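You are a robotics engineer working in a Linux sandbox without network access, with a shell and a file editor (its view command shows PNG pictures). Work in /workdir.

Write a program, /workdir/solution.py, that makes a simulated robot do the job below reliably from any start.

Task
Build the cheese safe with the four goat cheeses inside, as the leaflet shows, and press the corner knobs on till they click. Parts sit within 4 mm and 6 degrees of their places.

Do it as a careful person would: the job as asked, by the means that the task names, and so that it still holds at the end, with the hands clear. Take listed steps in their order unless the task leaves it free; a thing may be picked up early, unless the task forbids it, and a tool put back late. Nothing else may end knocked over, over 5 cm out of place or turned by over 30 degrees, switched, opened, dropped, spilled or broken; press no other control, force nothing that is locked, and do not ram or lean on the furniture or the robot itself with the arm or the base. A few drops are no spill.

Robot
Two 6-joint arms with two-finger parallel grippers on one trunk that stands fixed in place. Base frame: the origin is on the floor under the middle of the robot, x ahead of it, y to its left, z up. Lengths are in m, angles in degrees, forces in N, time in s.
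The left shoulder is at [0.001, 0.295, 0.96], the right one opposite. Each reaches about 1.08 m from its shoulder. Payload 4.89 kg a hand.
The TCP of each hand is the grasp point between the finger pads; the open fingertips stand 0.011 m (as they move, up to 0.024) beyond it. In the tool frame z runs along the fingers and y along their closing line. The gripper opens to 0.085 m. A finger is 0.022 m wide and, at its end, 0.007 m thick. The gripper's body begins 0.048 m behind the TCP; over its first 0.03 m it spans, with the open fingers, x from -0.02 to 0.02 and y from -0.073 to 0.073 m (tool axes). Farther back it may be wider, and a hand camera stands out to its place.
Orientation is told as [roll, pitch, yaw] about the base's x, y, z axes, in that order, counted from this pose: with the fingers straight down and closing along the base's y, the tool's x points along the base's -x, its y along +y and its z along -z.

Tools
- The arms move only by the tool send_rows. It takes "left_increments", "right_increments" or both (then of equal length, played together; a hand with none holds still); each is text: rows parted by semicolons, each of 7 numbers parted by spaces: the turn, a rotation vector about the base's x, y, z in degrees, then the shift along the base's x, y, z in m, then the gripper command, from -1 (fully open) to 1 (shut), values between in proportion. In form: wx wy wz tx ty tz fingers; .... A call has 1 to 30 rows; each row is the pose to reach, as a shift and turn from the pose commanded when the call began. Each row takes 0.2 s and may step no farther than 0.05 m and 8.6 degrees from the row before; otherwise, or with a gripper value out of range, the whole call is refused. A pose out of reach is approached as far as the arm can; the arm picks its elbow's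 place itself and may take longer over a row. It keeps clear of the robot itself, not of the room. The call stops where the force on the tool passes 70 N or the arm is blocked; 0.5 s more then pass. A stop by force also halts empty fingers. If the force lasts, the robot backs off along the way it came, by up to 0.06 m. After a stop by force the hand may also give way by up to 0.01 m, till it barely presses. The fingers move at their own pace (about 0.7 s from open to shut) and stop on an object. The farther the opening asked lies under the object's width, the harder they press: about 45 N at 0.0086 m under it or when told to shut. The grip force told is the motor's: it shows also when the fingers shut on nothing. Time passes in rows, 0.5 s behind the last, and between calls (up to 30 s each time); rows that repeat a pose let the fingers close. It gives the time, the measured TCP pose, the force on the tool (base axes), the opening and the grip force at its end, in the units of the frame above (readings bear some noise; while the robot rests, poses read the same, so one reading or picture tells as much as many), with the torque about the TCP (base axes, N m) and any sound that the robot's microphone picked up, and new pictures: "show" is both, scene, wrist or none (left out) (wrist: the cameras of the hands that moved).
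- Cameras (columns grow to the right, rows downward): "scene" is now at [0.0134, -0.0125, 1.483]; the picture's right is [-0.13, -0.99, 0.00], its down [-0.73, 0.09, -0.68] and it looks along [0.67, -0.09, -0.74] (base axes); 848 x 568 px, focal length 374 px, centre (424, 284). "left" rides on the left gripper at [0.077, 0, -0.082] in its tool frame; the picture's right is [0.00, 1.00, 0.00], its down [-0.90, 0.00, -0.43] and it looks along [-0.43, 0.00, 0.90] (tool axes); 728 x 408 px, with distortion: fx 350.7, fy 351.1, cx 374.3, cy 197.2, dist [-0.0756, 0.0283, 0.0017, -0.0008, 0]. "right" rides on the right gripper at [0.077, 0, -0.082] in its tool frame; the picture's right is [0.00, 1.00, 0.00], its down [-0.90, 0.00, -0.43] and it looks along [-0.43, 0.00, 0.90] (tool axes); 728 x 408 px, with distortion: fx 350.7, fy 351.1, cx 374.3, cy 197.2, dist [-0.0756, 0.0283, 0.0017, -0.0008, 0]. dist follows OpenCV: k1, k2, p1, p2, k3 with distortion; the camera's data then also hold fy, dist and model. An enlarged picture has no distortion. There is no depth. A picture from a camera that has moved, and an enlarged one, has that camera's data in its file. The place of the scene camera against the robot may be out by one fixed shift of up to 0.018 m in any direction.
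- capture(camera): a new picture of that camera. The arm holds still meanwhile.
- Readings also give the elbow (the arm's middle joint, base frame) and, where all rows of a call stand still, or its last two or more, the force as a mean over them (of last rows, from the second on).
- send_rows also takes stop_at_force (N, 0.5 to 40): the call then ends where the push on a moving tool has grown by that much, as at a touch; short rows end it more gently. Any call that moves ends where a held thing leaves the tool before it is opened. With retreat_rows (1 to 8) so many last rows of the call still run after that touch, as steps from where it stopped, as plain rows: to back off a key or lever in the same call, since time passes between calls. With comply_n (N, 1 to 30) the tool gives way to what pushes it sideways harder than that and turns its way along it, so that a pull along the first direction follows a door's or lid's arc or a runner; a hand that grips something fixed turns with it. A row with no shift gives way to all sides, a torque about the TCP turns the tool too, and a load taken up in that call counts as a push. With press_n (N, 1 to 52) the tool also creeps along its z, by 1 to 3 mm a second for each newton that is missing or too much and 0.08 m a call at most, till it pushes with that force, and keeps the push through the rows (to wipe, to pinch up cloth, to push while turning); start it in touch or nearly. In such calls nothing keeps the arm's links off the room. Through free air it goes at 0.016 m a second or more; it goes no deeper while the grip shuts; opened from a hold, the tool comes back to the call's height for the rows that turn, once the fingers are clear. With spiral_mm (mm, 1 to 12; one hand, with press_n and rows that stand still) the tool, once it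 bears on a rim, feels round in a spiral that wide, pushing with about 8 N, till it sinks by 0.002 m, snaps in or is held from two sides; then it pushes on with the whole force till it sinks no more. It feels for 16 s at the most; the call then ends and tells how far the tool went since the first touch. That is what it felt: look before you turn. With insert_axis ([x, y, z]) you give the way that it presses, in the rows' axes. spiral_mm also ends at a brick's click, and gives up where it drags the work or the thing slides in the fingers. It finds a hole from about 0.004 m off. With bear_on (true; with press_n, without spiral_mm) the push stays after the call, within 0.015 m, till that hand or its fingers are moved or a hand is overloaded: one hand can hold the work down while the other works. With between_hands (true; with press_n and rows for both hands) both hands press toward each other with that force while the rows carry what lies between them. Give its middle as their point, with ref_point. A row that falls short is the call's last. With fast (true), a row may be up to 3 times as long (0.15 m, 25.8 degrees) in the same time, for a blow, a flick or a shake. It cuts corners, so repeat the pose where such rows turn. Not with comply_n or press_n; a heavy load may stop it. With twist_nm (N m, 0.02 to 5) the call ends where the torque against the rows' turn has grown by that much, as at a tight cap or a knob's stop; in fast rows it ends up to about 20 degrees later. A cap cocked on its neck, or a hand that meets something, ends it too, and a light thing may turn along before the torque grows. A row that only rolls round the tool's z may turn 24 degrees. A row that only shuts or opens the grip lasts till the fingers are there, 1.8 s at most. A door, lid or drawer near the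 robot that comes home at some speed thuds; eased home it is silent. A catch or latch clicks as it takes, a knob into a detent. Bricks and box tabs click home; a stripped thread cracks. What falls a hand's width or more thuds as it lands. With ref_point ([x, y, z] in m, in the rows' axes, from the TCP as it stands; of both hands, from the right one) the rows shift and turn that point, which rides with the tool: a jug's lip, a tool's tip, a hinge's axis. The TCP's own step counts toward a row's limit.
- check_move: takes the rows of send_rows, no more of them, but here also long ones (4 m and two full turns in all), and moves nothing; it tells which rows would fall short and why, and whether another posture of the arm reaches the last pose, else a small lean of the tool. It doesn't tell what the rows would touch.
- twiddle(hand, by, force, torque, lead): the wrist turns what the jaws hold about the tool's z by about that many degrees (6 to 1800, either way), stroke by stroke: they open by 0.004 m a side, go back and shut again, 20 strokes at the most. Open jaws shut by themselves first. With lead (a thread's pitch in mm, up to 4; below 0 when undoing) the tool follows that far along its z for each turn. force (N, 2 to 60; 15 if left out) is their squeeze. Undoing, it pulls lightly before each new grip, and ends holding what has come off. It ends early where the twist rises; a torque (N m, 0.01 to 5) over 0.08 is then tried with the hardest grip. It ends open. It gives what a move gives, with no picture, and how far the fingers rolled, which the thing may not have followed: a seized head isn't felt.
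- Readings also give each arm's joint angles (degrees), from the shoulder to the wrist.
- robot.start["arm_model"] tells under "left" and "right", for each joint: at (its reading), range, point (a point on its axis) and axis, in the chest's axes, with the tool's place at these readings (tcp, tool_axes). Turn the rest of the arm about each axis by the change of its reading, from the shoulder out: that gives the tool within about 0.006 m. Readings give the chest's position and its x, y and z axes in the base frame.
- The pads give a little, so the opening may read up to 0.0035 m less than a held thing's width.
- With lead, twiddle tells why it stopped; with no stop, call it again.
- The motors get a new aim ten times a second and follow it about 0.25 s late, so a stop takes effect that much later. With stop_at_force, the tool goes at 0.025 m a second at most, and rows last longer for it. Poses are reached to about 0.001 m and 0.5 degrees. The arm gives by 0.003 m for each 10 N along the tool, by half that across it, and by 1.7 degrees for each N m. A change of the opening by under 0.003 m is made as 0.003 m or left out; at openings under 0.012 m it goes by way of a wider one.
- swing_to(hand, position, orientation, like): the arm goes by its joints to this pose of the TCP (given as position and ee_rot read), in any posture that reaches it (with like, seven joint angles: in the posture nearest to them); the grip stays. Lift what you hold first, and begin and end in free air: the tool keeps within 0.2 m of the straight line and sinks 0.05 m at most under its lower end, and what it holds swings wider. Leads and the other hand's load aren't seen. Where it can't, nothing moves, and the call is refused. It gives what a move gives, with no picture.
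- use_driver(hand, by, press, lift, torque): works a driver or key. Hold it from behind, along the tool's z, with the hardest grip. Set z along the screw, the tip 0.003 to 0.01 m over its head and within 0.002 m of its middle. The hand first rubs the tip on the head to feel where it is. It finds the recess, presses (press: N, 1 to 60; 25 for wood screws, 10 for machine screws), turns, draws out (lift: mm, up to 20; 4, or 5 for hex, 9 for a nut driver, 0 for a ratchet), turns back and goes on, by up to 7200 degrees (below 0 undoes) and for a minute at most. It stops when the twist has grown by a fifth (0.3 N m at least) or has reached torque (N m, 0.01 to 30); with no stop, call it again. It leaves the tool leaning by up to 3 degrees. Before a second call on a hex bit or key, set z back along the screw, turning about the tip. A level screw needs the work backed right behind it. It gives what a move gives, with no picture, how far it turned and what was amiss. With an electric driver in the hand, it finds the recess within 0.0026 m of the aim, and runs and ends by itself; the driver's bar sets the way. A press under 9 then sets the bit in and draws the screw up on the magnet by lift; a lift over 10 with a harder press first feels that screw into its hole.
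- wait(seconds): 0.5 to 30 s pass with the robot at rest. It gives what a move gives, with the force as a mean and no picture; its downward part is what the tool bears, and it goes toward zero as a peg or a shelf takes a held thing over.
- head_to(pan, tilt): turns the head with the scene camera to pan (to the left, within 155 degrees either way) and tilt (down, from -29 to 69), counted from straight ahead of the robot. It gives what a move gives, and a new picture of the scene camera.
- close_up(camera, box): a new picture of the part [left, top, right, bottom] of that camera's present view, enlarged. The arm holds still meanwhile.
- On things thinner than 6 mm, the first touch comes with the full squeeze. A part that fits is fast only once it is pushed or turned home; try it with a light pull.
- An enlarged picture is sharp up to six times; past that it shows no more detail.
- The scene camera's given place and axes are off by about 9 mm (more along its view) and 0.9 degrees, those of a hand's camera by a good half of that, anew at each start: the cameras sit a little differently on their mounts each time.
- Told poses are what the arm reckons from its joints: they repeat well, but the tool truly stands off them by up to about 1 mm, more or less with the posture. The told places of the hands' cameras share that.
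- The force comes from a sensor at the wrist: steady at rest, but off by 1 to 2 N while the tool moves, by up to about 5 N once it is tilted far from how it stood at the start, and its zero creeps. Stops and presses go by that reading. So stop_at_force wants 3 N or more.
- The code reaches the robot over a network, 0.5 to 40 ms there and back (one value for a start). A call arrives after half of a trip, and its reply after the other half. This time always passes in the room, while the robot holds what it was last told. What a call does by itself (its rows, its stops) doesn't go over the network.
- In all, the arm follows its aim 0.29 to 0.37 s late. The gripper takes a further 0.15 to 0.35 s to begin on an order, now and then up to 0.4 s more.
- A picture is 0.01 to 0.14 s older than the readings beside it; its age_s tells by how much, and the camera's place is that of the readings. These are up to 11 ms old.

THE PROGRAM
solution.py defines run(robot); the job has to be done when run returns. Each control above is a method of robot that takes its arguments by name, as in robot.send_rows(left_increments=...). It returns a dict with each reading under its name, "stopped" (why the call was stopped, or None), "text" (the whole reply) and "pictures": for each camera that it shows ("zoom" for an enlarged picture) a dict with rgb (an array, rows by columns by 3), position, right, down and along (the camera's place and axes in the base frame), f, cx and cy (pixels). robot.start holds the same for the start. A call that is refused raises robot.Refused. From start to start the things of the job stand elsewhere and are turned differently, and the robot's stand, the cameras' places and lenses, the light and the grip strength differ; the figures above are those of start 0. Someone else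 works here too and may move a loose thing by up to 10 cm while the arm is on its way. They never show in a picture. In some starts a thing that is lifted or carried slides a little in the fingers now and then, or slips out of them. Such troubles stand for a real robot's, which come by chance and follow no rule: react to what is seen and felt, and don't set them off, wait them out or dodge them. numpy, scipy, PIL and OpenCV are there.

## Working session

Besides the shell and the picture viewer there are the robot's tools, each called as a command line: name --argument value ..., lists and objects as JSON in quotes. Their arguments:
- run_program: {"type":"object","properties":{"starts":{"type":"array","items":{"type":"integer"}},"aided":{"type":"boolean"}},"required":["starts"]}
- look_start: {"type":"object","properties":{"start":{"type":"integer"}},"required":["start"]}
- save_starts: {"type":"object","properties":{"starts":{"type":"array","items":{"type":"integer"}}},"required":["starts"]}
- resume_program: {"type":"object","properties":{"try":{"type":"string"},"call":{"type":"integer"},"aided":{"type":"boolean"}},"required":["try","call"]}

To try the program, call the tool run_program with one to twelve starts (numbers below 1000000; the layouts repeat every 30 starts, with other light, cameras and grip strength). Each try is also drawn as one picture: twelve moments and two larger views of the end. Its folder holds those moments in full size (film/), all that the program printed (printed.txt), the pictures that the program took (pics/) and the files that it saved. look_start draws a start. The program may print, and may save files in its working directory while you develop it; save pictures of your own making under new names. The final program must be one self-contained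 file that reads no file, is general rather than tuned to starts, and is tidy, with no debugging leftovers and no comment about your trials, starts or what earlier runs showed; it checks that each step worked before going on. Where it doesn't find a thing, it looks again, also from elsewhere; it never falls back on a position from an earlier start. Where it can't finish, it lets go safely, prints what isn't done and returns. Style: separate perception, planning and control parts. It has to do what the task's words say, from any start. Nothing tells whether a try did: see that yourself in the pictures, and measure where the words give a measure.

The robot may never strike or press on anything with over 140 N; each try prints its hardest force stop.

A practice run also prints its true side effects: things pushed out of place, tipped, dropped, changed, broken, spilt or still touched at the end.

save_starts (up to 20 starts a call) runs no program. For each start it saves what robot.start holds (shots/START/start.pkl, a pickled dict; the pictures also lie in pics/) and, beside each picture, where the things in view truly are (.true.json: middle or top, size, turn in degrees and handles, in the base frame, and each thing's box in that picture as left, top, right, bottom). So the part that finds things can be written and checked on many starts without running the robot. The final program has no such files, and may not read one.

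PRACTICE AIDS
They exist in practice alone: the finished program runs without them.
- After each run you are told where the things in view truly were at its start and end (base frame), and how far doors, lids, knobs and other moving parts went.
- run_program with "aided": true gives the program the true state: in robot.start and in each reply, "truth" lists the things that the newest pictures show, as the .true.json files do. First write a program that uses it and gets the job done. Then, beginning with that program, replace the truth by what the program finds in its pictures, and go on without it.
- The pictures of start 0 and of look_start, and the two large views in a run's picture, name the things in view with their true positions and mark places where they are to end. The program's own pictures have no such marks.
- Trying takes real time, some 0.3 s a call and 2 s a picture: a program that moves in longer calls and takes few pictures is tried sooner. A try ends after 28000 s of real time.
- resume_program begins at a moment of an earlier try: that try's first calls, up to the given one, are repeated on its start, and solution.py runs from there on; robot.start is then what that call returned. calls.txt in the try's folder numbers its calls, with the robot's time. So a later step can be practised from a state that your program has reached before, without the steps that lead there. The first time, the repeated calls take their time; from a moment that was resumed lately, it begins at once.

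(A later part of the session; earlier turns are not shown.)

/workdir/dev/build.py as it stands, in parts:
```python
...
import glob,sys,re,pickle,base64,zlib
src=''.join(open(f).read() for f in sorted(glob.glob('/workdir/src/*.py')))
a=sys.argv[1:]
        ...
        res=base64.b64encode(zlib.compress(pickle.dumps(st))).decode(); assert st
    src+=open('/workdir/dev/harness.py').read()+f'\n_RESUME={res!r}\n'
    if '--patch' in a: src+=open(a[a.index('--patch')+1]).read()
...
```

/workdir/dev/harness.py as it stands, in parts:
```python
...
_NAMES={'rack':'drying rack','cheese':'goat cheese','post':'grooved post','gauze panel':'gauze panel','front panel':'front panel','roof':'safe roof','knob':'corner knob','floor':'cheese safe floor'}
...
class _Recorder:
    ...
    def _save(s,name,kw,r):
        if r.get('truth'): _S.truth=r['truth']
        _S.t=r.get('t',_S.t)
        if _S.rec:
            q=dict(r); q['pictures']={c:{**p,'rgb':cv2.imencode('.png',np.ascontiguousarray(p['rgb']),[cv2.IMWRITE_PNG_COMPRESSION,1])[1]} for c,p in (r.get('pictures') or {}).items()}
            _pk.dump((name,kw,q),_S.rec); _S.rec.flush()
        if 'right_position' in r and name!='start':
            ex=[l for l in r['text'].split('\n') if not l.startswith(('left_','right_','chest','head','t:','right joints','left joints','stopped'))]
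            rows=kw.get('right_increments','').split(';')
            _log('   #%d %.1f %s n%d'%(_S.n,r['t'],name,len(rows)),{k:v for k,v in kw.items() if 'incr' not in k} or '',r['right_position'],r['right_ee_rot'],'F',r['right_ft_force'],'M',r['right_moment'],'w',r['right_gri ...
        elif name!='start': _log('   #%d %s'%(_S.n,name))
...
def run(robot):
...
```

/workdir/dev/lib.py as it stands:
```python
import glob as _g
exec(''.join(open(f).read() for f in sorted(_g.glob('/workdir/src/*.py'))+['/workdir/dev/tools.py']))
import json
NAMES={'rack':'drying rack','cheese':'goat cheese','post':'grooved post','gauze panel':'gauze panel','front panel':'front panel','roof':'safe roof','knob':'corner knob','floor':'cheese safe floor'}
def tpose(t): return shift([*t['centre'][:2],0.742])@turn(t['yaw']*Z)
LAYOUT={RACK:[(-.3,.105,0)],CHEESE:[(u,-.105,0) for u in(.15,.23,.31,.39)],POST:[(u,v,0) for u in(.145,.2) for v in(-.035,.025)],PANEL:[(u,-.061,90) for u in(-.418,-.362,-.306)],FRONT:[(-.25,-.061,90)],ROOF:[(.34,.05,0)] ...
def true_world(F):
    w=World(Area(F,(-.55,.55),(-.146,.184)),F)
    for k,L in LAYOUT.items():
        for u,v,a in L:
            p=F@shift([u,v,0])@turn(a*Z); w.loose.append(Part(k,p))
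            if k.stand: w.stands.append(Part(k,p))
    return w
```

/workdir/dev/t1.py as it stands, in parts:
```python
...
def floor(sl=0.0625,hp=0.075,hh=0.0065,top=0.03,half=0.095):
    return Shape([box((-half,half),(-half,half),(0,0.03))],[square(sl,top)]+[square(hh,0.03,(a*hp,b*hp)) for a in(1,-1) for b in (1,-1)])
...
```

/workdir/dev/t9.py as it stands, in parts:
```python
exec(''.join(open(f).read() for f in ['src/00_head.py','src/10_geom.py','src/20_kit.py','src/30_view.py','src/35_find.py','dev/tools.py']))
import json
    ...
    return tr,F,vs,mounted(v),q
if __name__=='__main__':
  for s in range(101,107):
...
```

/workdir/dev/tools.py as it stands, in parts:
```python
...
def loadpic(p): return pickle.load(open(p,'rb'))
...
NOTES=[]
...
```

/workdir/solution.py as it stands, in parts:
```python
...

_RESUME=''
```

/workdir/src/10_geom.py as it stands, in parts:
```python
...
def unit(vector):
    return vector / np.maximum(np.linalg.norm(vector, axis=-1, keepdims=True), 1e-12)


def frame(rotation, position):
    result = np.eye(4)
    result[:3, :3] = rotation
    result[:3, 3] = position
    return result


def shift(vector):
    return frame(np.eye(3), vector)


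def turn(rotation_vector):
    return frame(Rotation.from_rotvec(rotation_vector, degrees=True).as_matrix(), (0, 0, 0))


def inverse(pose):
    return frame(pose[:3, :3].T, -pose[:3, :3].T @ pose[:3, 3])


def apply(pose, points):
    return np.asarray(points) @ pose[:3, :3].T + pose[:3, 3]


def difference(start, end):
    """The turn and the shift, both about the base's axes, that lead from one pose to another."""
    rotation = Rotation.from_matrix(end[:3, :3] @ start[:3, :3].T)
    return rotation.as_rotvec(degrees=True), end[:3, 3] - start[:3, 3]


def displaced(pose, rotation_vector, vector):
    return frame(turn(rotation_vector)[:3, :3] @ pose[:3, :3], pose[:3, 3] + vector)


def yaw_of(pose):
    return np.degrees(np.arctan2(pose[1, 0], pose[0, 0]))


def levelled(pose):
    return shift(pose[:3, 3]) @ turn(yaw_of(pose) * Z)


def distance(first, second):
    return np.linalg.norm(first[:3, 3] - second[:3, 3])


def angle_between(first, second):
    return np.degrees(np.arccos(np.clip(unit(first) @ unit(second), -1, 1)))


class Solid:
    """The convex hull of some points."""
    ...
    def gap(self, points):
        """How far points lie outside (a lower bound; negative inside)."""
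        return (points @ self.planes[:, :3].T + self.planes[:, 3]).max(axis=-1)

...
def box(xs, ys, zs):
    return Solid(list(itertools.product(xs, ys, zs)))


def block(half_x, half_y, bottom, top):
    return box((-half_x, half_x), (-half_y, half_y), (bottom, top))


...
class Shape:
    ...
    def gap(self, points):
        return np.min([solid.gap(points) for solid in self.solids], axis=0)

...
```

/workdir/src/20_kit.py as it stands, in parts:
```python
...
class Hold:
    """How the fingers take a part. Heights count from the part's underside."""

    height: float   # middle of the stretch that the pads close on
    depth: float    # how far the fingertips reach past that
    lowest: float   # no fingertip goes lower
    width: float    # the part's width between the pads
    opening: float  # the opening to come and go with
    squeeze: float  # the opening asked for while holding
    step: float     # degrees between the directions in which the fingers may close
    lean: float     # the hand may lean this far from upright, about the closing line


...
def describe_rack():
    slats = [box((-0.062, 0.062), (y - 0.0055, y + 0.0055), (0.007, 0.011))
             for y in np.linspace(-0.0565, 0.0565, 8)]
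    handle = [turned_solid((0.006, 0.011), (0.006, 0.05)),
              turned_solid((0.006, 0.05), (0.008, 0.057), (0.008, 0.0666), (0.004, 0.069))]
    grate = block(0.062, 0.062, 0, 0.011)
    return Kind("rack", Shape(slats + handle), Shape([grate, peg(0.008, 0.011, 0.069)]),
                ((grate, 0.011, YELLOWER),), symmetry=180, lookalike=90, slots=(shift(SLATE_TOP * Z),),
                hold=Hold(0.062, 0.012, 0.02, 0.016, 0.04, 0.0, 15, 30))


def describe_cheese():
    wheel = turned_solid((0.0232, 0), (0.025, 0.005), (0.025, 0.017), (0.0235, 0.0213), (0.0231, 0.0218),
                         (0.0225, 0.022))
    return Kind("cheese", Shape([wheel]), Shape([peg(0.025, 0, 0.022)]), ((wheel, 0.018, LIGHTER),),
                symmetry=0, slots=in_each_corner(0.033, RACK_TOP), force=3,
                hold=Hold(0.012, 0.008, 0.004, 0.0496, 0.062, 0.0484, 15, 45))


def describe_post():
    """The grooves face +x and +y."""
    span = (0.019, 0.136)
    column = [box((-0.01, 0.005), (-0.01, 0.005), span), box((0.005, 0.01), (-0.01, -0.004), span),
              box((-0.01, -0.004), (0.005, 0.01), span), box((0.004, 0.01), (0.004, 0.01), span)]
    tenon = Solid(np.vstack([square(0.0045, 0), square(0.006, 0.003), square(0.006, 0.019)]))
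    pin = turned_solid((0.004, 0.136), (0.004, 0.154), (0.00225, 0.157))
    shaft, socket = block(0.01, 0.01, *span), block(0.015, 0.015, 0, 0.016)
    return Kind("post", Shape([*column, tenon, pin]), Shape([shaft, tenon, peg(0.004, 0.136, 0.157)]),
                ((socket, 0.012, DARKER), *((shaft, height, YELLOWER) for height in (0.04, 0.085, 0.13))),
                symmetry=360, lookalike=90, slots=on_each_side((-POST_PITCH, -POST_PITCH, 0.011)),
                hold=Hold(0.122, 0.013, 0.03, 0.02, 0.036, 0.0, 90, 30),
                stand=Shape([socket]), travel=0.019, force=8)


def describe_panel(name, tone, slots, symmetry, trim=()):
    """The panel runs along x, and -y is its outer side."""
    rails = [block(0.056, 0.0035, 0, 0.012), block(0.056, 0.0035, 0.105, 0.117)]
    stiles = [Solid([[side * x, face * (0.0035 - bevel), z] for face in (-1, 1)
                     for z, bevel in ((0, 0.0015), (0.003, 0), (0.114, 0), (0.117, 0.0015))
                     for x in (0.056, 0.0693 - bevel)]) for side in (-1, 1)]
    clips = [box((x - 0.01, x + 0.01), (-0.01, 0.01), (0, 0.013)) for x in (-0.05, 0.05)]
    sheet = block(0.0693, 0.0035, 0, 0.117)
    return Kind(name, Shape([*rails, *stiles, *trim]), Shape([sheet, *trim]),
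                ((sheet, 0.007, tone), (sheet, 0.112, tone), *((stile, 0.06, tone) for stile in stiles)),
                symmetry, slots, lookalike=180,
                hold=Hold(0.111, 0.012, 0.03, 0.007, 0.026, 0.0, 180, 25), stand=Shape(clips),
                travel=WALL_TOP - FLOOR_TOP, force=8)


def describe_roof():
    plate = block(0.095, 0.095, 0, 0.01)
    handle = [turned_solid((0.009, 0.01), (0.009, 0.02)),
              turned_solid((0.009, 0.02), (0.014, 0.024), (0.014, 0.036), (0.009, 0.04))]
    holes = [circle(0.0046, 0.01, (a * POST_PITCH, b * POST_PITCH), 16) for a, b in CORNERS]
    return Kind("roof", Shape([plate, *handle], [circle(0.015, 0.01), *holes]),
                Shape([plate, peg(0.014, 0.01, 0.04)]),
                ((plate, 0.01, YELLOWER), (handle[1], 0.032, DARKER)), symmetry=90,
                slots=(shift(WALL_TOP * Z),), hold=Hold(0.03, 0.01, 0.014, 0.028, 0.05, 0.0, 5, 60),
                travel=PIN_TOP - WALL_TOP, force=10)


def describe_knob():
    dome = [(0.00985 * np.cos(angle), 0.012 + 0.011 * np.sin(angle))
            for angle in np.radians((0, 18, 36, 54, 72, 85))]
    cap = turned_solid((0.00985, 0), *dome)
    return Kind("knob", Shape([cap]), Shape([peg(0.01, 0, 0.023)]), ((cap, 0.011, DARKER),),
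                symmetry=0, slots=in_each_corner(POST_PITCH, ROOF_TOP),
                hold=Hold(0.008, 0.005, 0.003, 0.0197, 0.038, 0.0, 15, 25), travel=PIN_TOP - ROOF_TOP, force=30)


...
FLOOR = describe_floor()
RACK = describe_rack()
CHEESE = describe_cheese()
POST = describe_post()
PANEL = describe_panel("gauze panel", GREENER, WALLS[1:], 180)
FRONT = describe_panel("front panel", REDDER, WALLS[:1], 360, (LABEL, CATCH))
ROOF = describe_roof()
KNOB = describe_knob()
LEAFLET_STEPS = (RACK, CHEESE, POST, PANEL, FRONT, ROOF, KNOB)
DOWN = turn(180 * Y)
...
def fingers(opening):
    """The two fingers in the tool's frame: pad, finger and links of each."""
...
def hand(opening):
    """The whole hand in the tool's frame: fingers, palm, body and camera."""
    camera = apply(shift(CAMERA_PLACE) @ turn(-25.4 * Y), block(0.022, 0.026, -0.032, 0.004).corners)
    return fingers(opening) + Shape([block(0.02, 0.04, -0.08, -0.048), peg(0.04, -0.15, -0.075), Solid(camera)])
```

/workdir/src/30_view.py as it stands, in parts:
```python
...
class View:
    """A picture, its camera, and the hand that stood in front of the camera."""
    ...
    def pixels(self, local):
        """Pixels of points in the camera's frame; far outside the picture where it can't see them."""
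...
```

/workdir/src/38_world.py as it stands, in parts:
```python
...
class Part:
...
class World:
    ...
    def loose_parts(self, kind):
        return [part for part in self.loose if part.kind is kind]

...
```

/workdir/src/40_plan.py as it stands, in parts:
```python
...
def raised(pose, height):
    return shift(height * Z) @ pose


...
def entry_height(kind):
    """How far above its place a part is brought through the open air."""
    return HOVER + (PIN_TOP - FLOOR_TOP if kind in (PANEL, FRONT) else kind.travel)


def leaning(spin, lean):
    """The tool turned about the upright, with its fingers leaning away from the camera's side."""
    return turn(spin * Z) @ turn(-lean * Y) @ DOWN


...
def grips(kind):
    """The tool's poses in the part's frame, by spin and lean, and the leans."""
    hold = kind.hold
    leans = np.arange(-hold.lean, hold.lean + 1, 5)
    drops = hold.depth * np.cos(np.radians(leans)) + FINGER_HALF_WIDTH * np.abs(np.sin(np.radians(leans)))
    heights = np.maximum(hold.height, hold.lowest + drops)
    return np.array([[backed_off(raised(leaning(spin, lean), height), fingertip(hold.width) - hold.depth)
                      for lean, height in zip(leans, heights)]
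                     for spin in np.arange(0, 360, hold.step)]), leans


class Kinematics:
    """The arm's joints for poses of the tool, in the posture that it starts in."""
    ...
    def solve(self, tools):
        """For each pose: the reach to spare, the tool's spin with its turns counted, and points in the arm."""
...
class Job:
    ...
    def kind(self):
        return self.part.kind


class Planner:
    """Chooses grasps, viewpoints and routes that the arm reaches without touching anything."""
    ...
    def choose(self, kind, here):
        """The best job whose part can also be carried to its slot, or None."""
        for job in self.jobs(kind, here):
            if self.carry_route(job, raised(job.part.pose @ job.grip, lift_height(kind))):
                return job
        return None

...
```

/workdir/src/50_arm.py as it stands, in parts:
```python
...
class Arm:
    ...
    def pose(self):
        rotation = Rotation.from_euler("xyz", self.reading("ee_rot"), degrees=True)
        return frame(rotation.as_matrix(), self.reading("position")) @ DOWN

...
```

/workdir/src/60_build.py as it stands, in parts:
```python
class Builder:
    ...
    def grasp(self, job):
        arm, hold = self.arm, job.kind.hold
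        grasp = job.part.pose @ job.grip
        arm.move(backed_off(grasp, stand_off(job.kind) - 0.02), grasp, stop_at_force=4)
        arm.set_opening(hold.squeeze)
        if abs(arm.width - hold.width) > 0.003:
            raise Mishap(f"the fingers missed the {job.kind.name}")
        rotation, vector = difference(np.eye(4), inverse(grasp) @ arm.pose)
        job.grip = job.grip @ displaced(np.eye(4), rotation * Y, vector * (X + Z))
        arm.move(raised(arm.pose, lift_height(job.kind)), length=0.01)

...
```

```bash
cd /workdir; cat > dev/mock.py <<'E'
"""A crude offline stand-in for the robot (flat rendering, no dynamics), to shake out logic errors."""
import sys,os,glob,json,pickle
exec(''.join(open(f).read() for f in sorted(glob.glob('/workdir/src/*.py')))+open('/workdir/dev/harness.py').read()+"\n_RESUME=''\n")
LAYOUT={RACK:[(-.3,.105,0)],CHEESE:[(u,-.105,0) for u in(.15,.23,.31,.39)],POST:[(u,v,0) for u in(.145,.2) for v in(-.035,.025)],PANEL:[(u,-.061,90) for u in(-.418,-.362,-.306)],FRONT:[(-.25,-.061,90)],ROOF:[(.34,.05,0)],KNOB:[(u,v,0) for u in(-.14,-.195) for v in(-.107,-.047)]}
COL={FLOOR:(215,150,70),RACK:(215,180,120),CHEESE:(225,225,210),POST:(220,185,110),PANEL:(50,110,85),FRONT:(150,40,35),ROOF:(220,190,115),KNOB:(70,38,25)}
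DARK=(60,35,25)
def painted(k):
    out=[(s,COL[k]) for s in k.shape.solids]
    if k is ROOF: out=[out[0]]+[(s,DARK) for s,c in out[1:]]
    if k is FRONT: out[-2]=(out[-2][0],(220,215,190)); out[-1]=(out[-1][0],(200,160,60))
    for i,m in enumerate(k.shape.marks): out.append((Solid(np.vstack([m+[0,0,1e-4],m-[0,0,1e-3]])),(50,55,60) if k is FLOOR and i==0 else DARK))
    return out
PAINT={k:painted(k) for k in COL}
class Mock:
    class Refused(Exception): pass
    def __init__(s,n,events=()):
        s.st=st=pickle.load(open(f'/workdir/shots/{n}/start.pkl','rb')); s.rng=np.random.default_rng(n); s.events=list(events); s.n=0
        t=[t for t in json.load(open(f'/workdir/shots/{n}/pics/000_scene.true.json'))['things'] if 'floor' in t['name']][0]
        s.F=F=shift([*t['centre'][:2],0.742])@turn(t['yaw']*Z); s.floor=Part(FLOOR,F)
        s.parts=[Part(k,F@shift([u,v,0])@turn(a*Z)) for k,L in LAYOUT.items() for u,v,a in L]
        s.static=[(block(.7,.32,-.05,-.004),(200,140,70),F@shift([0,.1,0])),(box((-.46,.46),(-.146,.184),(-.004,0)),(125,128,135),F)]
        s.static+=[(so,DARK,p.pose) for p in s.parts if p.kind.stand for so in p.kind.stand.solids]
        s.tool={h:frame(Rotation.from_euler('xyz',st[h+'_ee_rot'],degrees=True).as_matrix(),st[h+'_position'])@DOWN for h in('left','right')}
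        s.w=0.085; s.f=0; s.held=None; s.t=0; s.err=np.eye(4); s.clicked=set()
        s.cam=inverse(s.tool['right'])@View(st['pictures']['right']).told
        s.mount=shift(s.rng.normal(0,.003,3))@turn(s.rng.normal(0,.3,3)); s.smount=shift(s.rng.normal(0,.005,3))@turn(s.rng.normal(0,.5,3))
        s.start={**st,**s.read()}; s.rays={}
    def read(s,stopped=None,sound=''):
        r=dict(t=s.t,stopped=stopped,text=sound,pictures={})
        for h in s.tool:
            T=s.tool[h]@(s.err if h=='right' else np.eye(4))
            r[h+'_position']=list(T[:3,3].round(4).tolist()); r[h+'_ee_rot']=Rotation.from_matrix((T@DOWN)[:3,:3]).as_euler('xyz',degrees=True).round(1).tolist()
            r[h+'_ft_force']=[0,0,0]; r[h+'_moment']=[0,0,0]; r[h+'_gripper_width']=round(s.w,4) if h=='right' else .085; r[h+'_gripper_force']=s.f
        r['truth']=[dict(name=_NAMES[p.kind.name],centre=apply(p.pose,p.kind.height/2*Z),yaw=yaw_of(p.pose),tilt=round(angle_between(p.pose[:3,2],Z))) for p in [s.floor,*s.parts]]
        return r
    def render(s,pic,told,mount,extra):
        v=View({**pic,'position':told[:3,3],'right':told[:3,0],'down':told[:3,1],'along':told[:3,2]},mount); W,H=v.size
        if W not in s.rays:
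            xy=(np.dstack(np.meshgrid(np.arange(W),np.arange(H)))-v.middle)/v.focal
            if v.distortion is not None: xy=cv2.undistortPoints(xy.reshape(-1,1,2),np.eye(3),np.array(v.distortion,float)).reshape(H,W,2)
            s.rays[W]=np.dstack([xy,np.ones((H,W))]).astype(np.float32)
        R=s.rays[W]; im=np.zeros((H,W,3),np.float32)+(110,60,50); dep=np.full((H,W),9.,np.float32)
        for so,col,T in s.static+[(so,c,p.pose) for p in [s.floor,*s.parts] for so,c in PAINT[p.kind]]+extra:
            L=inverse(v.pose)@T; c=apply(L,so.corners)
            if c[:,2].max()<0.01: continue
            if c[:,2].min()<0.02: x0,y0,x1,y1=0,0,W,H
            else: px=v.pixels(c); m=3+0.04*np.ptp(px,axis=0).max(); x0,y0=np.maximum(px.min(0)-m,0).astype(int); x1,y1=np.minimum(px.max(0)+m,(W,H)).astype(int)
            if x1<=x0 or y1<=y0: continue
            n=(so.planes[:,:3]@L[:3,:3].T).astype(np.float32); d=(so.planes[:,3]-n@L[:3,3]).astype(np.float32)
            rate=R[y0:y1,x0:x1]@n.T; rate[np.abs(rate)<1e-9]=1e-9; t=-d/rate
            en=np.where(rate<0,t,-1); k=en.argmax(-1); en=en.max(-1); hit=(en<np.where(rate>0,t,9).min(-1))&(en>0)&(en<dep[y0:y1,x0:x1])
            sh=0.68+0.32*(so.planes[:,:3]@T[:3,:3].T)@unit(np.array([-.45,.2,.87]))
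            dep[y0:y1,x0:x1][hit]=en[hit]; im[y0:y1,x0:x1][hit]=sh[k[hit]][:,None]*col
        im=cv2.GaussianBlur(im,(0,0),0.8)+s.rng.normal(0,1.5,im.shape)
        return {**pic,'rgb':im.clip(0,255).astype(np.uint8),'position':told[:3,3],'right':told[:3,0],'down':told[:3,1],'along':told[:3,2]}
    def tick(s):
        s.n+=1
        for e in list(s.events):
            if e(s): s.events.remove(e)
    def capture(s,camera):
        s.tick(); pic=s.st['pictures'][camera]; T=s.tool['right']@s.err
        p=s.render(pic,View(pic).told,s.smount,[]) if camera=='scene' else s.render(pic,T@s.cam,s.mount,[(so,(30,30,30),T) for so in fingers(round(s.w,3)).solids])
        return dict(stopped=None,text='',pictures={camera:p},truth=s.read()['truth'])
    def head_to(s,pan,tilt): return s.capture('scene')
    def wait(s,seconds): return s.read()
    def support(s,p):
        """The height at which the part comes to rest where it is, and the slot's pose if it's over one."""
        k=p.kind
        for sl in k.slots:
            for a in np.arange(0,360,k.symmetry) if k.symmetry else [yaw_of(inverse(s.floor.pose@sl)@p.pose)]:
                S=s.floor.pose@sl@turn(a*Z); low=k.body.corners[k.body.corners[:,2]<1e-4]
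                miss=np.linalg.norm((apply(S,low)-apply(p.pose,low))[:,:2],axis=1).max()
                if miss<0.0018 or (not k.travel and miss<0.01): return S[2,3],(S if k.travel else None)
                if miss<0.01: return S[2,3]+k.travel,None
        inside=np.abs(apply(inverse(s.floor.pose),p.pose[:3,3])[:2]).max()<0.095
        return 0.742+(max(0.03,*[q.pose[2,3]-.742+.01 for q in s.parts if q.kind in(RACK,ROOF) and q is not p and distance(q.pose,s.floor.pose)<.16]+[0]) if inside else 0),None
    def send_rows(s,left_increments=None,right_increments=None,**kw):
        s.tick(); h='left' if left_increments else 'right'; rows=np.array([[float(x) for x in r.split()] for r in (left_increments or right_increments).split(';')])
        A=prev=s.tool[h]; assert len(rows)<=30 and np.abs(rows[:,6]).max()<=1; stopped=None; sound=''
        for r in rows:
            B=displaced(A,r[:3],r[3:6]); a,d=difference(prev,B)
            if np.linalg.norm(a)>8.6 or np.linalg.norm(d)>0.05: raise s.Refused('row too long')
            prev=B
        s.t+=0.2*len(rows)+0.7
        if h=='left': s.tool[h]=B; return s.read()
        if np.abs(rows[:,:6]).max()>1e-4: s.err=shift(s.rng.normal(0,.0002,3))@turn(s.rng.normal(0,.1,3))
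        want=(1-rows[-1,6])/2*.085
        if s.held and want>s.held[0].kind.hold.width+.001: s.drop()
        for r in rows:
            B=displaced(A,r[:3],r[3:6]); T=B@s.err
            if s.held:
                p,G=s.held; old=p.pose; p.pose=T@inverse(G); z,S=s.support(p); sinking=p.pose[2,3]<old[2,3]-0.001 and np.linalg.norm((p.pose-old)[:2,3])<0.004
                if p.kind is KNOB and S is not None and id(p) not in s.clicked and sinking and p.pose[2,3]<z+0.003:
                    if kw.get('stop_at_force',70)<15: z+=0.003
                    else: s.clicked.add(id(p)); sound='sound: a click'
                if p.pose[2,3]<z-0.0005 and sinking:
                    B=raised(B,z-p.pose[2,3]); p.pose=raised(p.pose,z-p.pose[2,3]); stopped='stopped: the force on the tool changed'
            s.tool[h]=B; T=B@s.err
            pts=apply(T,hand(round(max(s.w,want),3)).skin)
            for q in [s.floor,*s.parts]:
                if not(s.held and q is s.held[0]) and q.kind.body.gap(apply(inverse(q.pose),pts)).min()<-0.001: print('MOCK: hand touches',q.kind.name,'call',s.n)
            if stopped: break
        if not s.held:
            s.w=want; s.f=0 if want>0.001 else 45
            for p in s.parts:
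                c=apply(inverse(T)@p.pose,p.kind.hold.height*Z)
                if want<p.kind.hold.width and np.linalg.norm(c)<0.022 and abs(c[1])<0.012:
                    p.pose=shift(-c[1]*T[:3,1])@p.pose; s.held=(p,inverse(p.pose)@T); s.w=p.kind.hold.width; s.f=5 if want else 45
        return s.read(stopped,sound)
    def drop(s):
        p=s.held[0]; s.held=None; z,S=s.support(p); hz=p.pose[2,3]
        p.pose=levelled(p.pose) if S is None else S.copy(); p.pose[2,3]=hz if p.kind is KNOB and S is not None and id(p) not in s.clicked and hz<z+.011 else z
    def report(s):
        bad=[]
        for p in s.parts:
            d=min(distance(p.pose,s.floor.pose@sl) for sl in p.kind.slots)
            if d>0.003: bad.append((p.kind.name,round(d,3)))
        print('MOCK RESULT',bad or 'all in place','clicks',len(s.clicked))
if __name__=='__main__':
    os.makedirs('/tmp/mock',exist_ok=True); os.chdir('/tmp/mock'); ev=[]
    if len(sys.argv)>2: exec(open('/workdir/dev/events.py').read()); ev=eval(sys.argv[2])
    m=Mock(int(sys.argv[1]),ev); run(m); m.report()
E
time python dev/mock.py 0; cut -c1-250 /tmp/mock/log.txt | grep -v '^   #' | head -120
```

```text
mount (0.4 0.1 2.0 mm; 0.1 -0.2 0.1) q 1.00 floor [ 0.829  -0.267   0.7419] err(0.0 -0.0 -0.1; yaw 90.0 tilt 0)
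found {'rack': 1, 'chees': 4, 'post': 4, 'gauze': 3, 'front': 1, 'roof': 1, 'knob': 4}
Not finished: no post can be reached.
end: calls 122 t 140.80000000000013 cpu 73
MOCK RESULT [('post', np.float64(0.132)), ('gauze panel', np.float64(0.35)), ('gauze panel', np.float64(0.295)), ('gauze panel', np.float64(0.241)), ('front panel', np.float64(0.252)), ('roof', np.float64(0.374)), ('knob', np.float64(0.173)), ('knob', np.float64(0.172)), ('knob', np.float64(0.2)), ('knob', np.float64(0.2))] clicks 0
  board [0.0, 0.67]
mount (0.4 0.1 2.0 mm; 0.1 -0.2 0.1) q 1.00 floor [ 0.829  -0.267   0.7419] err(0.0 -0.0 -0.1; yaw 90.0 tilt 0)
  board [0.01, 0.8]
  found front panel 0.4904 0.8396 3133.6294
  found gauze panel 0.5284 0.9067 1125.0
  found gauze panel 0.5133 0.8959 1208.2918
  found gauze panel 0.6153 0.7123 876.0
  found roof 0.5989 0.8084 2940.9698
  found rack 0.8446 0.8432 7155.947
  found cheese 0.879 0.9894 282.0
  found cheese 0.8871 0.9706 408.0
  found cheese 0.8593 0.9872 234.0
  found cheese 0.894 0.9531 384.0
  found post 0.3827 0.8402 1821.0
  found post 0.3498 0.7875 1680.0
  found post 0.232 0.8937 1242.0
  found post 0.2167 0.6423 411.0
  found knob 0.9336 1.0 279.0
  found knob 0.9316 1.0 255.0
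  found knob 0.9204 1.0 219.0
  found knob 0.9123 1.0 234.0
found {'rack': 1, 'chees': 4, 'post': 4, 'gauze': 3, 'front': 1, 'roof': 1, 'knob': 4}
   front panel [-0.25   -0.0608  0.    ] 90.0 err(0.1 -0.0 -0.1; yaw 0.0 tilt 0)
   gauze panel [-0.362  -0.0608  0.0001] 90.0 err(0.1 0.0 0.0; yaw 0.0 tilt 0)
   gauze panel [-0.4182 -0.0606 -0.0002] 90.0 err(0.3 0.1 -0.3; yaw 0.0 tilt 0)
   gauze panel [-0.3058 -0.0696  0.0001] 90.0 err(-8.7 -0.2 0.1; yaw -0.0 tilt 0)
   roof [0.3397 0.0497 0.0002] 0.0 err(-0.3 -0.2 0.1; yaw 0.0 tilt 0)
   rack [-0.3     0.1049 -0.0003] -0.0 err(-0.0 -0.2 -0.3; yaw -0.0 tilt 0)
   cheese [ 0.1501 -0.1053 -0.0002] 0.0 err(0.2 -0.3 -0.3; yaw 0.0 tilt 0)
   cheese [ 0.3101 -0.1052  0.0001] -0.0 err(0.1 -0.1 0.0; yaw 0.0 tilt 0)
   cheese [ 0.3904 -0.105  -0.0003] -0.0 err(0.4 0.2 -0.4; yaw 0.0 tilt 0)
   cheese [ 0.23   -0.1053  0.0001] -0.0 err(-0.0 -0.2 0.1; yaw 0.0 tilt 0)
   post [ 0.145  -0.0349  0.0001] -0.1 err(0.0 0.2 0.0; yaw -0.1 tilt 0)
   post [ 0.1461  0.0258 -0.0008] 6.7 err(1.1 0.7 -0.8; yaw 6.7 tilt 0)
   post [0.2    0.0251 0.0001] -0.2 err(-0.0 0.2 0.0; yaw -0.2 tilt 0)
   post [-0.2225 -0.1317  0.    ] 111.3 err(43.5 377.5 -0.0; yaw 111.3 tilt 0)
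   knob [-0.14  -0.107  0.   ] 0.0 err(0.0 0.0 -0.0; yaw 0.0 tilt 0)
   knob [-0.14   -0.047   0.0001] -0.0 err(0.0 -0.0 0.0; yaw 0.0 tilt 0)
   knob [-0.195 -0.047 -0.   ] -0.0 err(0.0 0.0 -0.1; yaw 0.0 tilt 0)
   knob [-0.195 -0.107  0.   ] -0.0 err(0.1 -0.0 -0.0; yaw 0.0 tilt 0)
== call 12 t 16 cpu 17 built 0
  job rack 0 0 90 0 0.0164
 loose rack q 0.86/5035 (0.0 0.3 0.3 mm; 0.0 0.0 0.0) err(-0.0 0.2 -0.0; yaw 0.0 tilt 0)
 held rack safe q 1.00/1261 err(-0.0 0.2 0.0; yaw 0.0 tilt 0) held q 0.93/5391 vs grip (-0.0 0.1 0.2 mm; 0.0 0.0 0.3) vs seat (-0.7 0.8 12.0 mm; 0.2 0.1 0.1) err(-0.0 0.2 0.1; yaw -0.0 tilt 0)
  miss 0.0013
 held rack safe q 1.00/1255 err(-0.0 0.2 0.0; yaw 0.0 tilt 0) held q 0.93/5392 vs grip (0.0 0.1 0.0 mm; 0.1 0.0 0.1) vs seat (-0.0 -0.1 11.9 mm; -0.1 -0.1 -0.1) err(0.0 0.2 0.1; yaw 0.0 tilt 0)
  miss 0.0003
  gap rack 0.0001
 placed rack q 0.90/5006 (-0.4 0.1 0.1 mm; 0.0 0.0 0.0) err(0.4 0.0 -0.1; yaw 0.0 tilt 0)
== call 28 t 31 cpu 21 built 1
  job cheese 3 0 135 0 8.7465
 loose cheese q 0.96/342 (-0.5 0.5 0.0 mm; 0.0 0.0 -0.0) err(-0.3 0.2 -0.3; yaw 0.0 tilt 0)
 held cheese safe q 1.00/1090 err(-0.2 0.2 0.1; yaw 0.0 tilt 0) held q 0.99/339 vs grip (-0.0 -0.0 0.2 mm; 0.0 0.0 -0.0) vs seat (0.1 -0.2 12.0 mm; -0.0 -0.0 -0.1) err(-0.3 0.3 -0.1; yaw 0.1 tilt 0)
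  miss 0.0003
  gap cheese -0.0001
 placed cheese q 1.00/291 (-0.6 -0.1 -0.0 mm; -0.0 0.0 -0.0) err(0.4 0.3 -0.1; yaw 0.3 tilt 0)
== call 40 t 45 cpu 33 built 2
  job cheese 1 0 135 0 6.4849
 loose cheese q 0.96/342 (-0.2 0.4 -0.1 mm; 0.0 0.0 0.0) err(-0.2 0.2 -0.0; yaw 0.0 tilt 0)
 held cheese safe q 1.00/1437 err(-0.2 0.2 -0.0; yaw 0.0 tilt 0) held q 0.99/432 vs grip (-0.1 0.1 0.0 mm; -0.0 -0.0 0.0) vs seat (0.2 0.4 11.8 mm; 0.2 -0.0 -0.0) err(-0.3 0.3 -0.0; yaw 0.2 tilt 0)
  miss 0.0005
  gap cheese 0.0
 placed cheese q 0.99/339 (0.1 0.2 -0.1 mm; -0.0 0.0 0.0) err(-0.4 0.0 -0.1; yaw 0.3 tilt 0)
== call 52 t 59 cpu 38 built 3
  job cheese 2 0 45 10 22.6299
 loose cheese q 0.99/339 (0.2 0.5 -0.2 mm; 0.0 0.0 0.0) err(0.3 0.4 -0.1; yaw 0.0 tilt 0)
 held cheese safe q 1.00/888 err(0.2 0.2 0.2; yaw 0.0 tilt 0) held q 1.00/279 vs grip (-0.0 -0.1 0.1 mm; -0.0 0.0 0.0) vs seat (-0.6 -0.2 11.7 mm; -0.1 -0.0 -0.1) err(0.3 0.3 -0.0; yaw -0.0 tilt 0)
  miss 0.0006
  gap cheese -0.0001
 placed cheese q 1.00/258 (-0.2 0.0 0.0 mm; 0.0 0.0 0.0) err(0.5 0.2 -0.1; yaw -0.2 tilt 0)
== call 64 t 74 cpu 49 built 4
  job cheese 0 0 45 25 34.1453
 loose cheese q 0.99/327 (0.1 0.4 0.1 mm; 0.0 0.0 0.0) err(0.5 0.6 -0.3; yaw 0.0 tilt 0)
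 held cheese safe q 0.99/2003 err(0.1 0.2 0.1; yaw 0.0 tilt 0) held q 0.94/342 vs grip (-0.2 -0.2 0.2 mm; -0.0 0.0 0.0) vs seat (0.0 -0.3 12.7 mm; -0.1 0.0 -0.1) err(0.3 0.4 0.0; yaw 0.1 tilt 0)
  miss 0.0003
  gap cheese -0.0001
 placed cheese q 1.00/234 (0.5 0.1 -0.0 mm; 0.0 -0.0 -0.0) err(-0.2 0.2 -0.1; yaw 0.1 tilt 0)
== call 76 t 89 cpu 58 built 5
  job post 0 0 0 20 22.2509
 loose post q 0.97/360 (0.3 -0.1 0.0 mm; 0.0 0.0 0.4) err(0.3 0.0 0.0; yaw 0.2 tilt 0)
 held post safe q 1.00/1161 err(0.1 0.0 -0.0; yaw 0.0 tilt 0) held q 0.92/669 vs grip (-0.2 -0.1 0.1 mm; -0.1 0.0 0.0) vs seat (-0.1 0.5 30.8 mm; 0.0 -0.0 0.1) err(0.2 0.0 0.2; yaw -0.1 tilt 0)
  miss 0.0005
  gap post 0.0
 placed post q 0.96/459 (0.1 0.0 0.1 mm; -0.0 0.0 0.3) err(0.2 0.0 -0.1; yaw 0.0 tilt 0)
== call 92 t 108 cpu 66 built 6
  job post 3 0 0 0 27.0596
 loose post q 0.97/414 (0.3 -0.1 -0.0 mm; 0.0 0.0 -0.1) err(0.3 0.0 0.0; yaw -0.1 tilt 0)
 held post safe q 1.00/993 err(0.0 -0.1 -0.1; yaw -0.0 tilt 0) held q 0.96/547 vs grip (0.0 0.1 0.0 mm; 0.0 0.0 -0.0) vs seat (-0.4 -0.1 31.1 mm; -0.1 0.1 -0.0) err(0.3 -0.0 0.0; yaw -0.3 tilt 0)
  miss 0.0004
  gap post 0.0001
 placed post q 0.91/375 (0.0 -0.0 0.4 mm; -0.0 -0.0 -0.3) err(0.1 0.0 -0.1; yaw -0.0 tilt 0)
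== call 106 t 123 cpu 69 built 7
  job post 1 0 270 -10 35.5476
 loose post q 0.88/462 (-1.1 -1.2 0.1 mm; 0.0 0.0 -6.4) err(0.1 -0.5 -0.8; yaw 0.3 tilt 0)
 held post safe q 1.00/758 err(0.1 -0.1 0.0; yaw 0.0 tilt 0) held q 0.94/726 vs grip (-0.2 -0.0 0.5 mm; 0.0 0.1 0.0) vs seat (-0.1 -0.0 31.5 mm; -0.1 0.0 -0.2) err(0.1 -0.4 -0.3; yaw 0.3 tilt 0)
  miss 0.0002
  gap post -0.0002
 placed post q 0.94/417 (0.0 0.0 0.5 mm; 0.0 0.0 -0.0) err(0.0 -0.2 -0.1; yaw 0.0 tilt 0)
== call 120 t 139 cpu 71 built 8
  job post 2 0 270 10 36.5189
 loose post q 0.40/576 (16.3 -1.5 0.0 mm; 0.0 0.0 -6.5) err(-0.7 157.4 -11.0; yaw 104.9 tilt 0)
  found post 0.3142 0.62 150.0
end: calls 122 t 140.80000000000013 cpu 73
real	0m54.759s
user	1m9.473s
sys	0m3.776s
```

```bash
cd /workdir; (python dev/mock.py 1 | cut -c1-300); cut -c1-250 /tmp/mock/log.txt | grep -v '^   #' | tail -n +100 | head -120
```

```text
mount (0.8 2.7 1.3 mm; -0.3 0.3 0.1) q 0.99 floor [ 0.805  -0.263   0.7416] err(0.0 0.0 -0.4; yaw 90.1 tilt 0)
found {'rack': 1, 'chees': 4, 'post': 4, 'gauze': 3, 'front': 1, 'roof': 1, 'knob': 4}
Not finished: the safe isn't where it was.
end: calls 202 t 233.8000000000004 cpu 101
MOCK RESULT [('roof', np.float64(0.033)), ('knob', np.float64(0.173)), ('knob', np.float64(0.172)), ('knob', np.float64(0.2)), ('knob', np.float64(0.2))] clicks 0
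  job post 2 0 0 -5 58.9728
 loose post q 0.97/372 (-0.0 -0.3 0.0 mm; 0.0 0.0 0.1) err(0.0 -0.1 -0.2; yaw 0.3 tilt 0)
 held post safe q 0.90/1991 err(-0.0 0.1 -0.4; yaw 0.0 tilt 0) held q 0.98/501 vs grip (-0.5 -0.2 0.2 mm; -0.1 0.2 -0.0) vs seat (-1.1 -1.1 31.1 mm; -0.2 0.3 -0.0) err(-0.1 -0.1 -0.1; yaw 0.5 tilt 0)
  miss 0.0016
 held post safe q 0.93/2013 err(0.0 0.1 -0.3; yaw -0.0 tilt 0) held q 0.98/501 vs grip (0.1 -0.2 0.0 mm; -0.1 -0.0 -0.0) vs seat (0.3 0.1 30.4 mm; -0.2 0.0 -0.1) err(-0.1 -0.1 -0.1; yaw 0.5 tilt 0)
  miss 0.0006
  gap post 0.0002
 placed post q 0.95/351 (0.0 0.0 0.3 mm; 0.0 0.0 0.2) err(-0.0 -0.1 -0.4; yaw -0.0 tilt 0)
== call 135 t 156 cpu 87 built 9
  job gauze panel 0 0 0 0 4.514
 loose gauze panel q 0.92/729 (0.0 -0.3 0.0 mm; 0.0 0.0 0.1) err(0.3 -0.2 -0.6; yaw 0.1 tilt 0)
 held gauze panel safe q 0.89/2208 err(0.0 -0.1 -0.3; yaw -0.0 tilt 0) held q 0.92/699 vs grip (-0.2 -0.1 0.3 mm; 0.0 0.0 0.2) vs seat (0.1 -0.1 150.2 mm; -0.2 0.0 0.0) err(0.2 -0.3 -0.3; yaw 0.0 tilt 0)
  miss 0.0003
  gap gauze panel 0.0001
 placed gauze panel q 0.94/591 (0.2 -0.1 -0.1 mm; 0.0 0.1 0.0) err(-0.1 -0.0 -0.4; yaw -0.0 tilt 0)
== call 151 t 175 cpu 89 built 10
  job gauze panel 2 180 0 0 0.0224
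 loose gauze panel q 0.95/729 (0.0 -0.1 -0.1 mm; 0.0 0.0 0.0) err(0.2 -0.2 -0.4; yaw 0.1 tilt 0)
 held gauze panel safe q 0.87/1671 err(-0.0 -0.1 -0.5; yaw 0.1 tilt 0) held q 0.94/688 vs grip (-0.1 -0.2 -0.0 mm; -0.0 0.1 -0.1) vs seat (-0.2 0.1 150.1 mm; -0.0 -0.1 -0.2) err(0.3 -0.0 -0.5; yaw 0.0 tilt 0)
  miss 0.0005
  gap gauze panel 0.0
 placed gauze panel q 0.96/579 (0.3 -0.1 0.2 mm; 0.0 0.1 0.0) err(-0.2 0.0 -0.4; yaw 0.1 tilt 0)
== call 164 t 190 cpu 90 built 11
  job gauze panel 1 180 0 0 26.9825
 loose gauze panel q 0.95/720 (13.2 0.3 -0.1 mm; 0.0 0.0 0.2) err(-0.0 -0.1 -0.3; yaw 0.1 tilt 0)
  job gauze panel 1 0 0 0 27.0146
 loose gauze panel q 0.93/714 (0.3 -0.0 -0.0 mm; 0.0 0.0 -0.1) err(0.3 -0.1 -0.3; yaw 0.0 tilt 0)
 held gauze panel safe q 0.95/1633 err(0.2 0.0 -0.3; yaw 0.0 tilt 0) held q 0.98/687 vs grip (-0.1 -0.1 0.0 mm; 0.1 0.1 -0.1) vs seat (-0.3 0.5 150.3 mm; 0.2 -0.0 0.2) err(0.2 -0.3 -0.3; yaw 0.0 tilt 0)
  miss 0.0006
  gap gauze panel 0.0001
 placed gauze panel q 0.95/594 (0.3 -0.1 -0.1 mm; 0.0 0.0 -0.0) err(-0.1 0.0 -0.4; yaw 0.0 tilt 0)
== call 182 t 208 cpu 93 built 12
  job front panel 0 0 0 0 31.4948
 loose front panel q 0.91/899 (0.3 0.0 -0.2 mm; 0.0 0.0 0.1) err(0.3 -0.1 -0.4; yaw 0.1 tilt 0)
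 held front panel safe q 0.96/1191 err(-0.2 0.0 -0.4; yaw 0.0 tilt 0) held q 0.96/811 vs grip (-0.0 -0.0 0.2 mm; 0.0 0.0 -0.1) vs seat (-0.3 -0.3 150.5 mm; -0.1 0.2 0.2) err(0.2 -0.2 -0.3; yaw 0.0 tilt 0)
  miss 0.0005
  gap front panel 0.0001
 placed front panel q 0.94/759 (0.4 -0.1 -0.4 mm; -0.0 0.0 0.1) err(-0.2 0.0 -0.4; yaw 0.0 tilt 0)
== call 195 t 224 cpu 95 built 13
  job roof 0 0 40 35 37.6686
 loose roof q 0.96/1668 (0.5 0.1 0.1 mm; 0.0 0.0 -0.0) err(0.3 0.1 -0.2; yaw 0.0 tilt 0)
 held roof safe q 0.00/0 err(-0.2 0.0 -0.4; yaw 0.0 tilt 0) held q 0.96/1528 vs grip (0.2 -0.1 0.1 mm; -0.0 -0.0 -0.2) vs seat (0.2 0.2 33.3 mm; 0.0 0.2 -0.2) err(0.4 0.1 -0.1; yaw 0.1 tilt 0)
end: calls 202 t 233.8000000000004 cpu 101
```

```bash
cd /workdir; python - <<'E'
s=open('src/20_kit.py').read()
s=s.replace("    lean: float     # the hand may lean this far from upright, about the closing line","    leans: tuple    # how far the fingers may lean about that line, toward the camera's side and from it")
s=s.replace("0.04, 0.0, 15, 30))","0.04, 0.0, 15, (-30, 30)))").replace("0.0484, 15, 45))","0.0484, 15, (-45, 45)))").replace("0.036, 0.0, 90, 30)","0.036, 0.0, 90, (-30, 30))")
s=s.replace("0.026, 0.0, 180, 25)","0.026, 0.0, 180, (-25, 25))").replace("0.05, 0.0, 5, 60)","0.05, 0.0, 5, (-60, 10))").replace("0.038, 0.0, 15, 25)","0.038, 0.0, 15, (-25, 25))")
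open('src/20_kit.py','w').write(s)
s=open('src/40_plan.py').read()
s=s.replace("np.arange(-hold.lean, hold.lean + 1, 5)","np.arange(hold.leans[0], hold.leans[1] + 1, 5)")
open('src/40_plan.py','w').write(s)
E
cat > dev/p2.py <<'E'
exec(open('dev/lib.py').read())
for s in range(30):
    st=loadpic(f'shots/{s}/start.pkl'); T=[tpose(t) for t in json.load(open(f'shots/{s}/pics/000_scene.true.json'))['things'] if 'floor' in t['name']]
    if not T: continue
    F=T[0]; w=true_world(F); K=Kinematics(st,'right'); P=Planner(K,w); here=raised(F,0.25)@leaning(90,0)
    for kind in LEAFLET_STEPS[:5]:
        for i,p in enumerate(w.loose_parts(kind)): w.loose.remove(p); w.built.append((kind,i))
    kind=ROOF; t0=time.time(); NOTES.clear(); j=P.choose(kind,here)
    if j is None: print(s,F[:3,3],'  NO JOB',kind.name,NOTES[:3]); continue
    jn=[n for n in NOTES if n[0]=='job']; r2=NOTES[-1]
    g=j.part.pose@j.grip; pl=F@j.seat@j.grip
    print(s,F[:3,3],round(yaw_of(F)),'%.1fs'%(time.time()-t0),'n%d slot %d turn %d spin %d lean %d cost %.0f'%(len(jn),*jn[-1][2:]),'yaw %.0f->%.0f'%(K.solve(g)[1],K.solve(pl)[1]),'spare %.3f %.3f'%(K.solve(g)[0],K.solve(raised(pl,entry_height(kind)))[0]),r2[1:])
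E
python dev/p2.py
```

```text
0 [ 0.829 -0.267  0.742] -45 0.9s n1 slot 0 turn 0 spin 240 lean -50 cost 62 yaw -175->-171 spare 0.030 0.304 (15, np.float64(0.025))
1 [ 0.805 -0.263  0.742] -44 0.8s n1 slot 0 turn 0 spin 245 lean -40 cost 51 yaw -166->-164 spare 0.032 0.296 (15, np.float64(0.025))
2 [ 0.819 -0.288  0.742] -45 0.8s n1 slot 0 turn 0 spin 240 lean -45 cost 57 yaw -173->-171 spare 0.032 0.304 (15, np.float64(0.025))
3 [ 0.808 -0.26   0.742] -44 0.7s n1 slot 0 turn 0 spin 240 lean -40 cost 51 yaw -170->-168 spare 0.033 0.294 (15, np.float64(0.025))
4 [ 0.831 -0.281  0.742] -45 0.7s n1 slot 0 turn 0 spin 240 lean -50 cost 67 yaw -175->-172 spare 0.027 0.304 (15, np.float64(0.025))
5 [ 0.812 -0.265  0.742] -44 0.7s n1 slot 0 turn 0 spin 240 lean -40 cost 53 yaw -170->-168 spare 0.029 0.291 (15, np.float64(0.025))
6 [ 0.814 -0.261  0.742] -46 0.8s n1 slot 0 turn 0 spin 245 lean -40 cost 51 yaw -168->-166 spare 0.031 0.288 (15, np.float64(0.025))
7 [ 0.805 -0.268  0.742] -44 0.7s n1 slot 0 turn 0 spin 245 lean -40 cost 51 yaw -166->-164 spare 0.031 0.297 (15, np.float64(0.025))
8 [ 0.817 -0.27   0.742] -46 0.7s n1 slot 0 turn 0 spin 240 lean -40 cost 52 yaw -172->-170 spare 0.031 0.288 (15, np.float64(0.025))
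9 [ 0.823 -0.269  0.742] -46 0.7s n1 slot 0 turn 0 spin 240 lean -45 cost 57 yaw -174->-171 spare 0.034 0.297 (15, np.float64(0.025))
10 [ 0.825 -0.266  0.742] -45 0.7s n1 slot 0 turn 0 spin 240 lean -45 cost 59 yaw -173->-170 spare 0.028 0.294 (15, np.float64(0.025))
11 [ 0.803 -0.259  0.742] -44 0.7s n1 slot 0 turn 0 spin 240 lean -35 cost 50 yaw -169->-167 spare 0.027 0.281 (15, np.float64(0.025))
12 [ 0.816 -0.263  0.742] -45 0.8s n1 slot 0 turn 0 spin 240 lean -40 cost 53 yaw -171->-169 spare 0.029 0.287 (15, np.float64(0.025))
13 [ 0.816 -0.279  0.742] -45 0.8s n1 slot 0 turn 0 spin 240 lean -40 cost 55 yaw -171->-169 spare 0.027 0.290 (15, np.float64(0.025))
14 [ 0.816 -0.284  0.742] -45 0.8s n1 slot 0 turn 0 spin 240 lean -40 cost 56 yaw -171->-169 spare 0.027 0.291 (15, np.float64(0.025))
15 [ 0.816 -0.26   0.742] -45 0.8s n1 slot 0 turn 0 spin 240 lean -40 cost 53 yaw -171->-169 spare 0.029 0.286 (15, np.float64(0.025))
16 [ 0.826 -0.294  0.742] -45 0.8s n1 slot 0 turn 0 spin 240 lean -50 cost 62 yaw -175->-172 spare 0.030 0.311 (15, np.float64(0.025))
17 [ 0.814 -0.274  0.742] -44 0.8s n1 slot 0 turn 0 spin 245 lean -45 cost 56 yaw -168->-166 spare 0.030 0.305 (15, np.float64(0.025))
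18 [ 0.818 -0.286  0.742] -45 0.8s n1 slot 0 turn 0 spin 240 lean -45 cost 57 yaw -173->-170 spare 0.033 0.305 (15, np.float64(0.025))
19 [ 0.814 -0.27   0.742] -45 0.7s n1 slot 0 turn 0 spin 240 lean -40 cost 51 yaw -171->-169 spare 0.030 0.290 (15, np.float64(0.025))
20 [ 0.807 -0.272  0.742] -44 0.7s n1 slot 0 turn 0 spin 240 lean -40 cost 51 yaw -170->-168 spare 0.033 0.297 (15, np.float64(0.025))
21 [ 0.792 -0.261  0.742] -45 0.8s n1 slot 0 turn 0 spin 240 lean -30 cost 43 yaw -168->-167 spare 0.028 0.272 (15, np.float64(0.025))
22 [ 0.829 -0.267  0.742] -45 0.7s n1 slot 0 turn 0 spin 240 lean -50 cost 62 yaw -175->-171 spare 0.030 0.303 (15, np.float64(0.025))
23 [ 0.811 -0.279  0.742] -45 0.7s n1 slot 0 turn 0 spin 240 lean -40 cost 51 yaw -171->-169 spare 0.032 0.295 (15, np.float64(0.025))
24 [ 0.812 -0.271  0.742] -46 0.7s n1 slot 0 turn 0 spin 245 lean -40 cost 51 yaw -168->-166 spare 0.033 0.292 (15, np.float64(0.025))
25 [ 0.829 -0.267  0.742] -45 0.7s n1 slot 0 turn 0 spin 240 lean -50 cost 62 yaw -175->-171 spare 0.030 0.304 (15, np.float64(0.025))
26 [ 0.799 -0.253  0.742] -46 0.7s n1 slot 0 turn 0 spin 250 lean -35 cost 46 yaw -161->-160 spare 0.032 0.281 (15, np.float64(0.025))
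27 [ 0.806 -0.26   0.742] -44 0.7s n1 slot 0 turn 0 spin 245 lean -40 cost 51 yaw -166->-164 spare 0.031 0.295 (15, np.float64(0.025))
28 [ 0.815 -0.26   0.742] -44 0.7s n1 slot 0 turn 0 spin 245 lean -45 cost 56 yaw -168->-166 spare 0.030 0.302 (15, np.float64(0.025))
29 [ 0.829 -0.287  0.742] -46 0.7s n1 slot 0 turn 0 spin 240 lean -50 cost 62 yaw -176->-172 spare 0.032 0.307 (15, np.float64(0.025))
```

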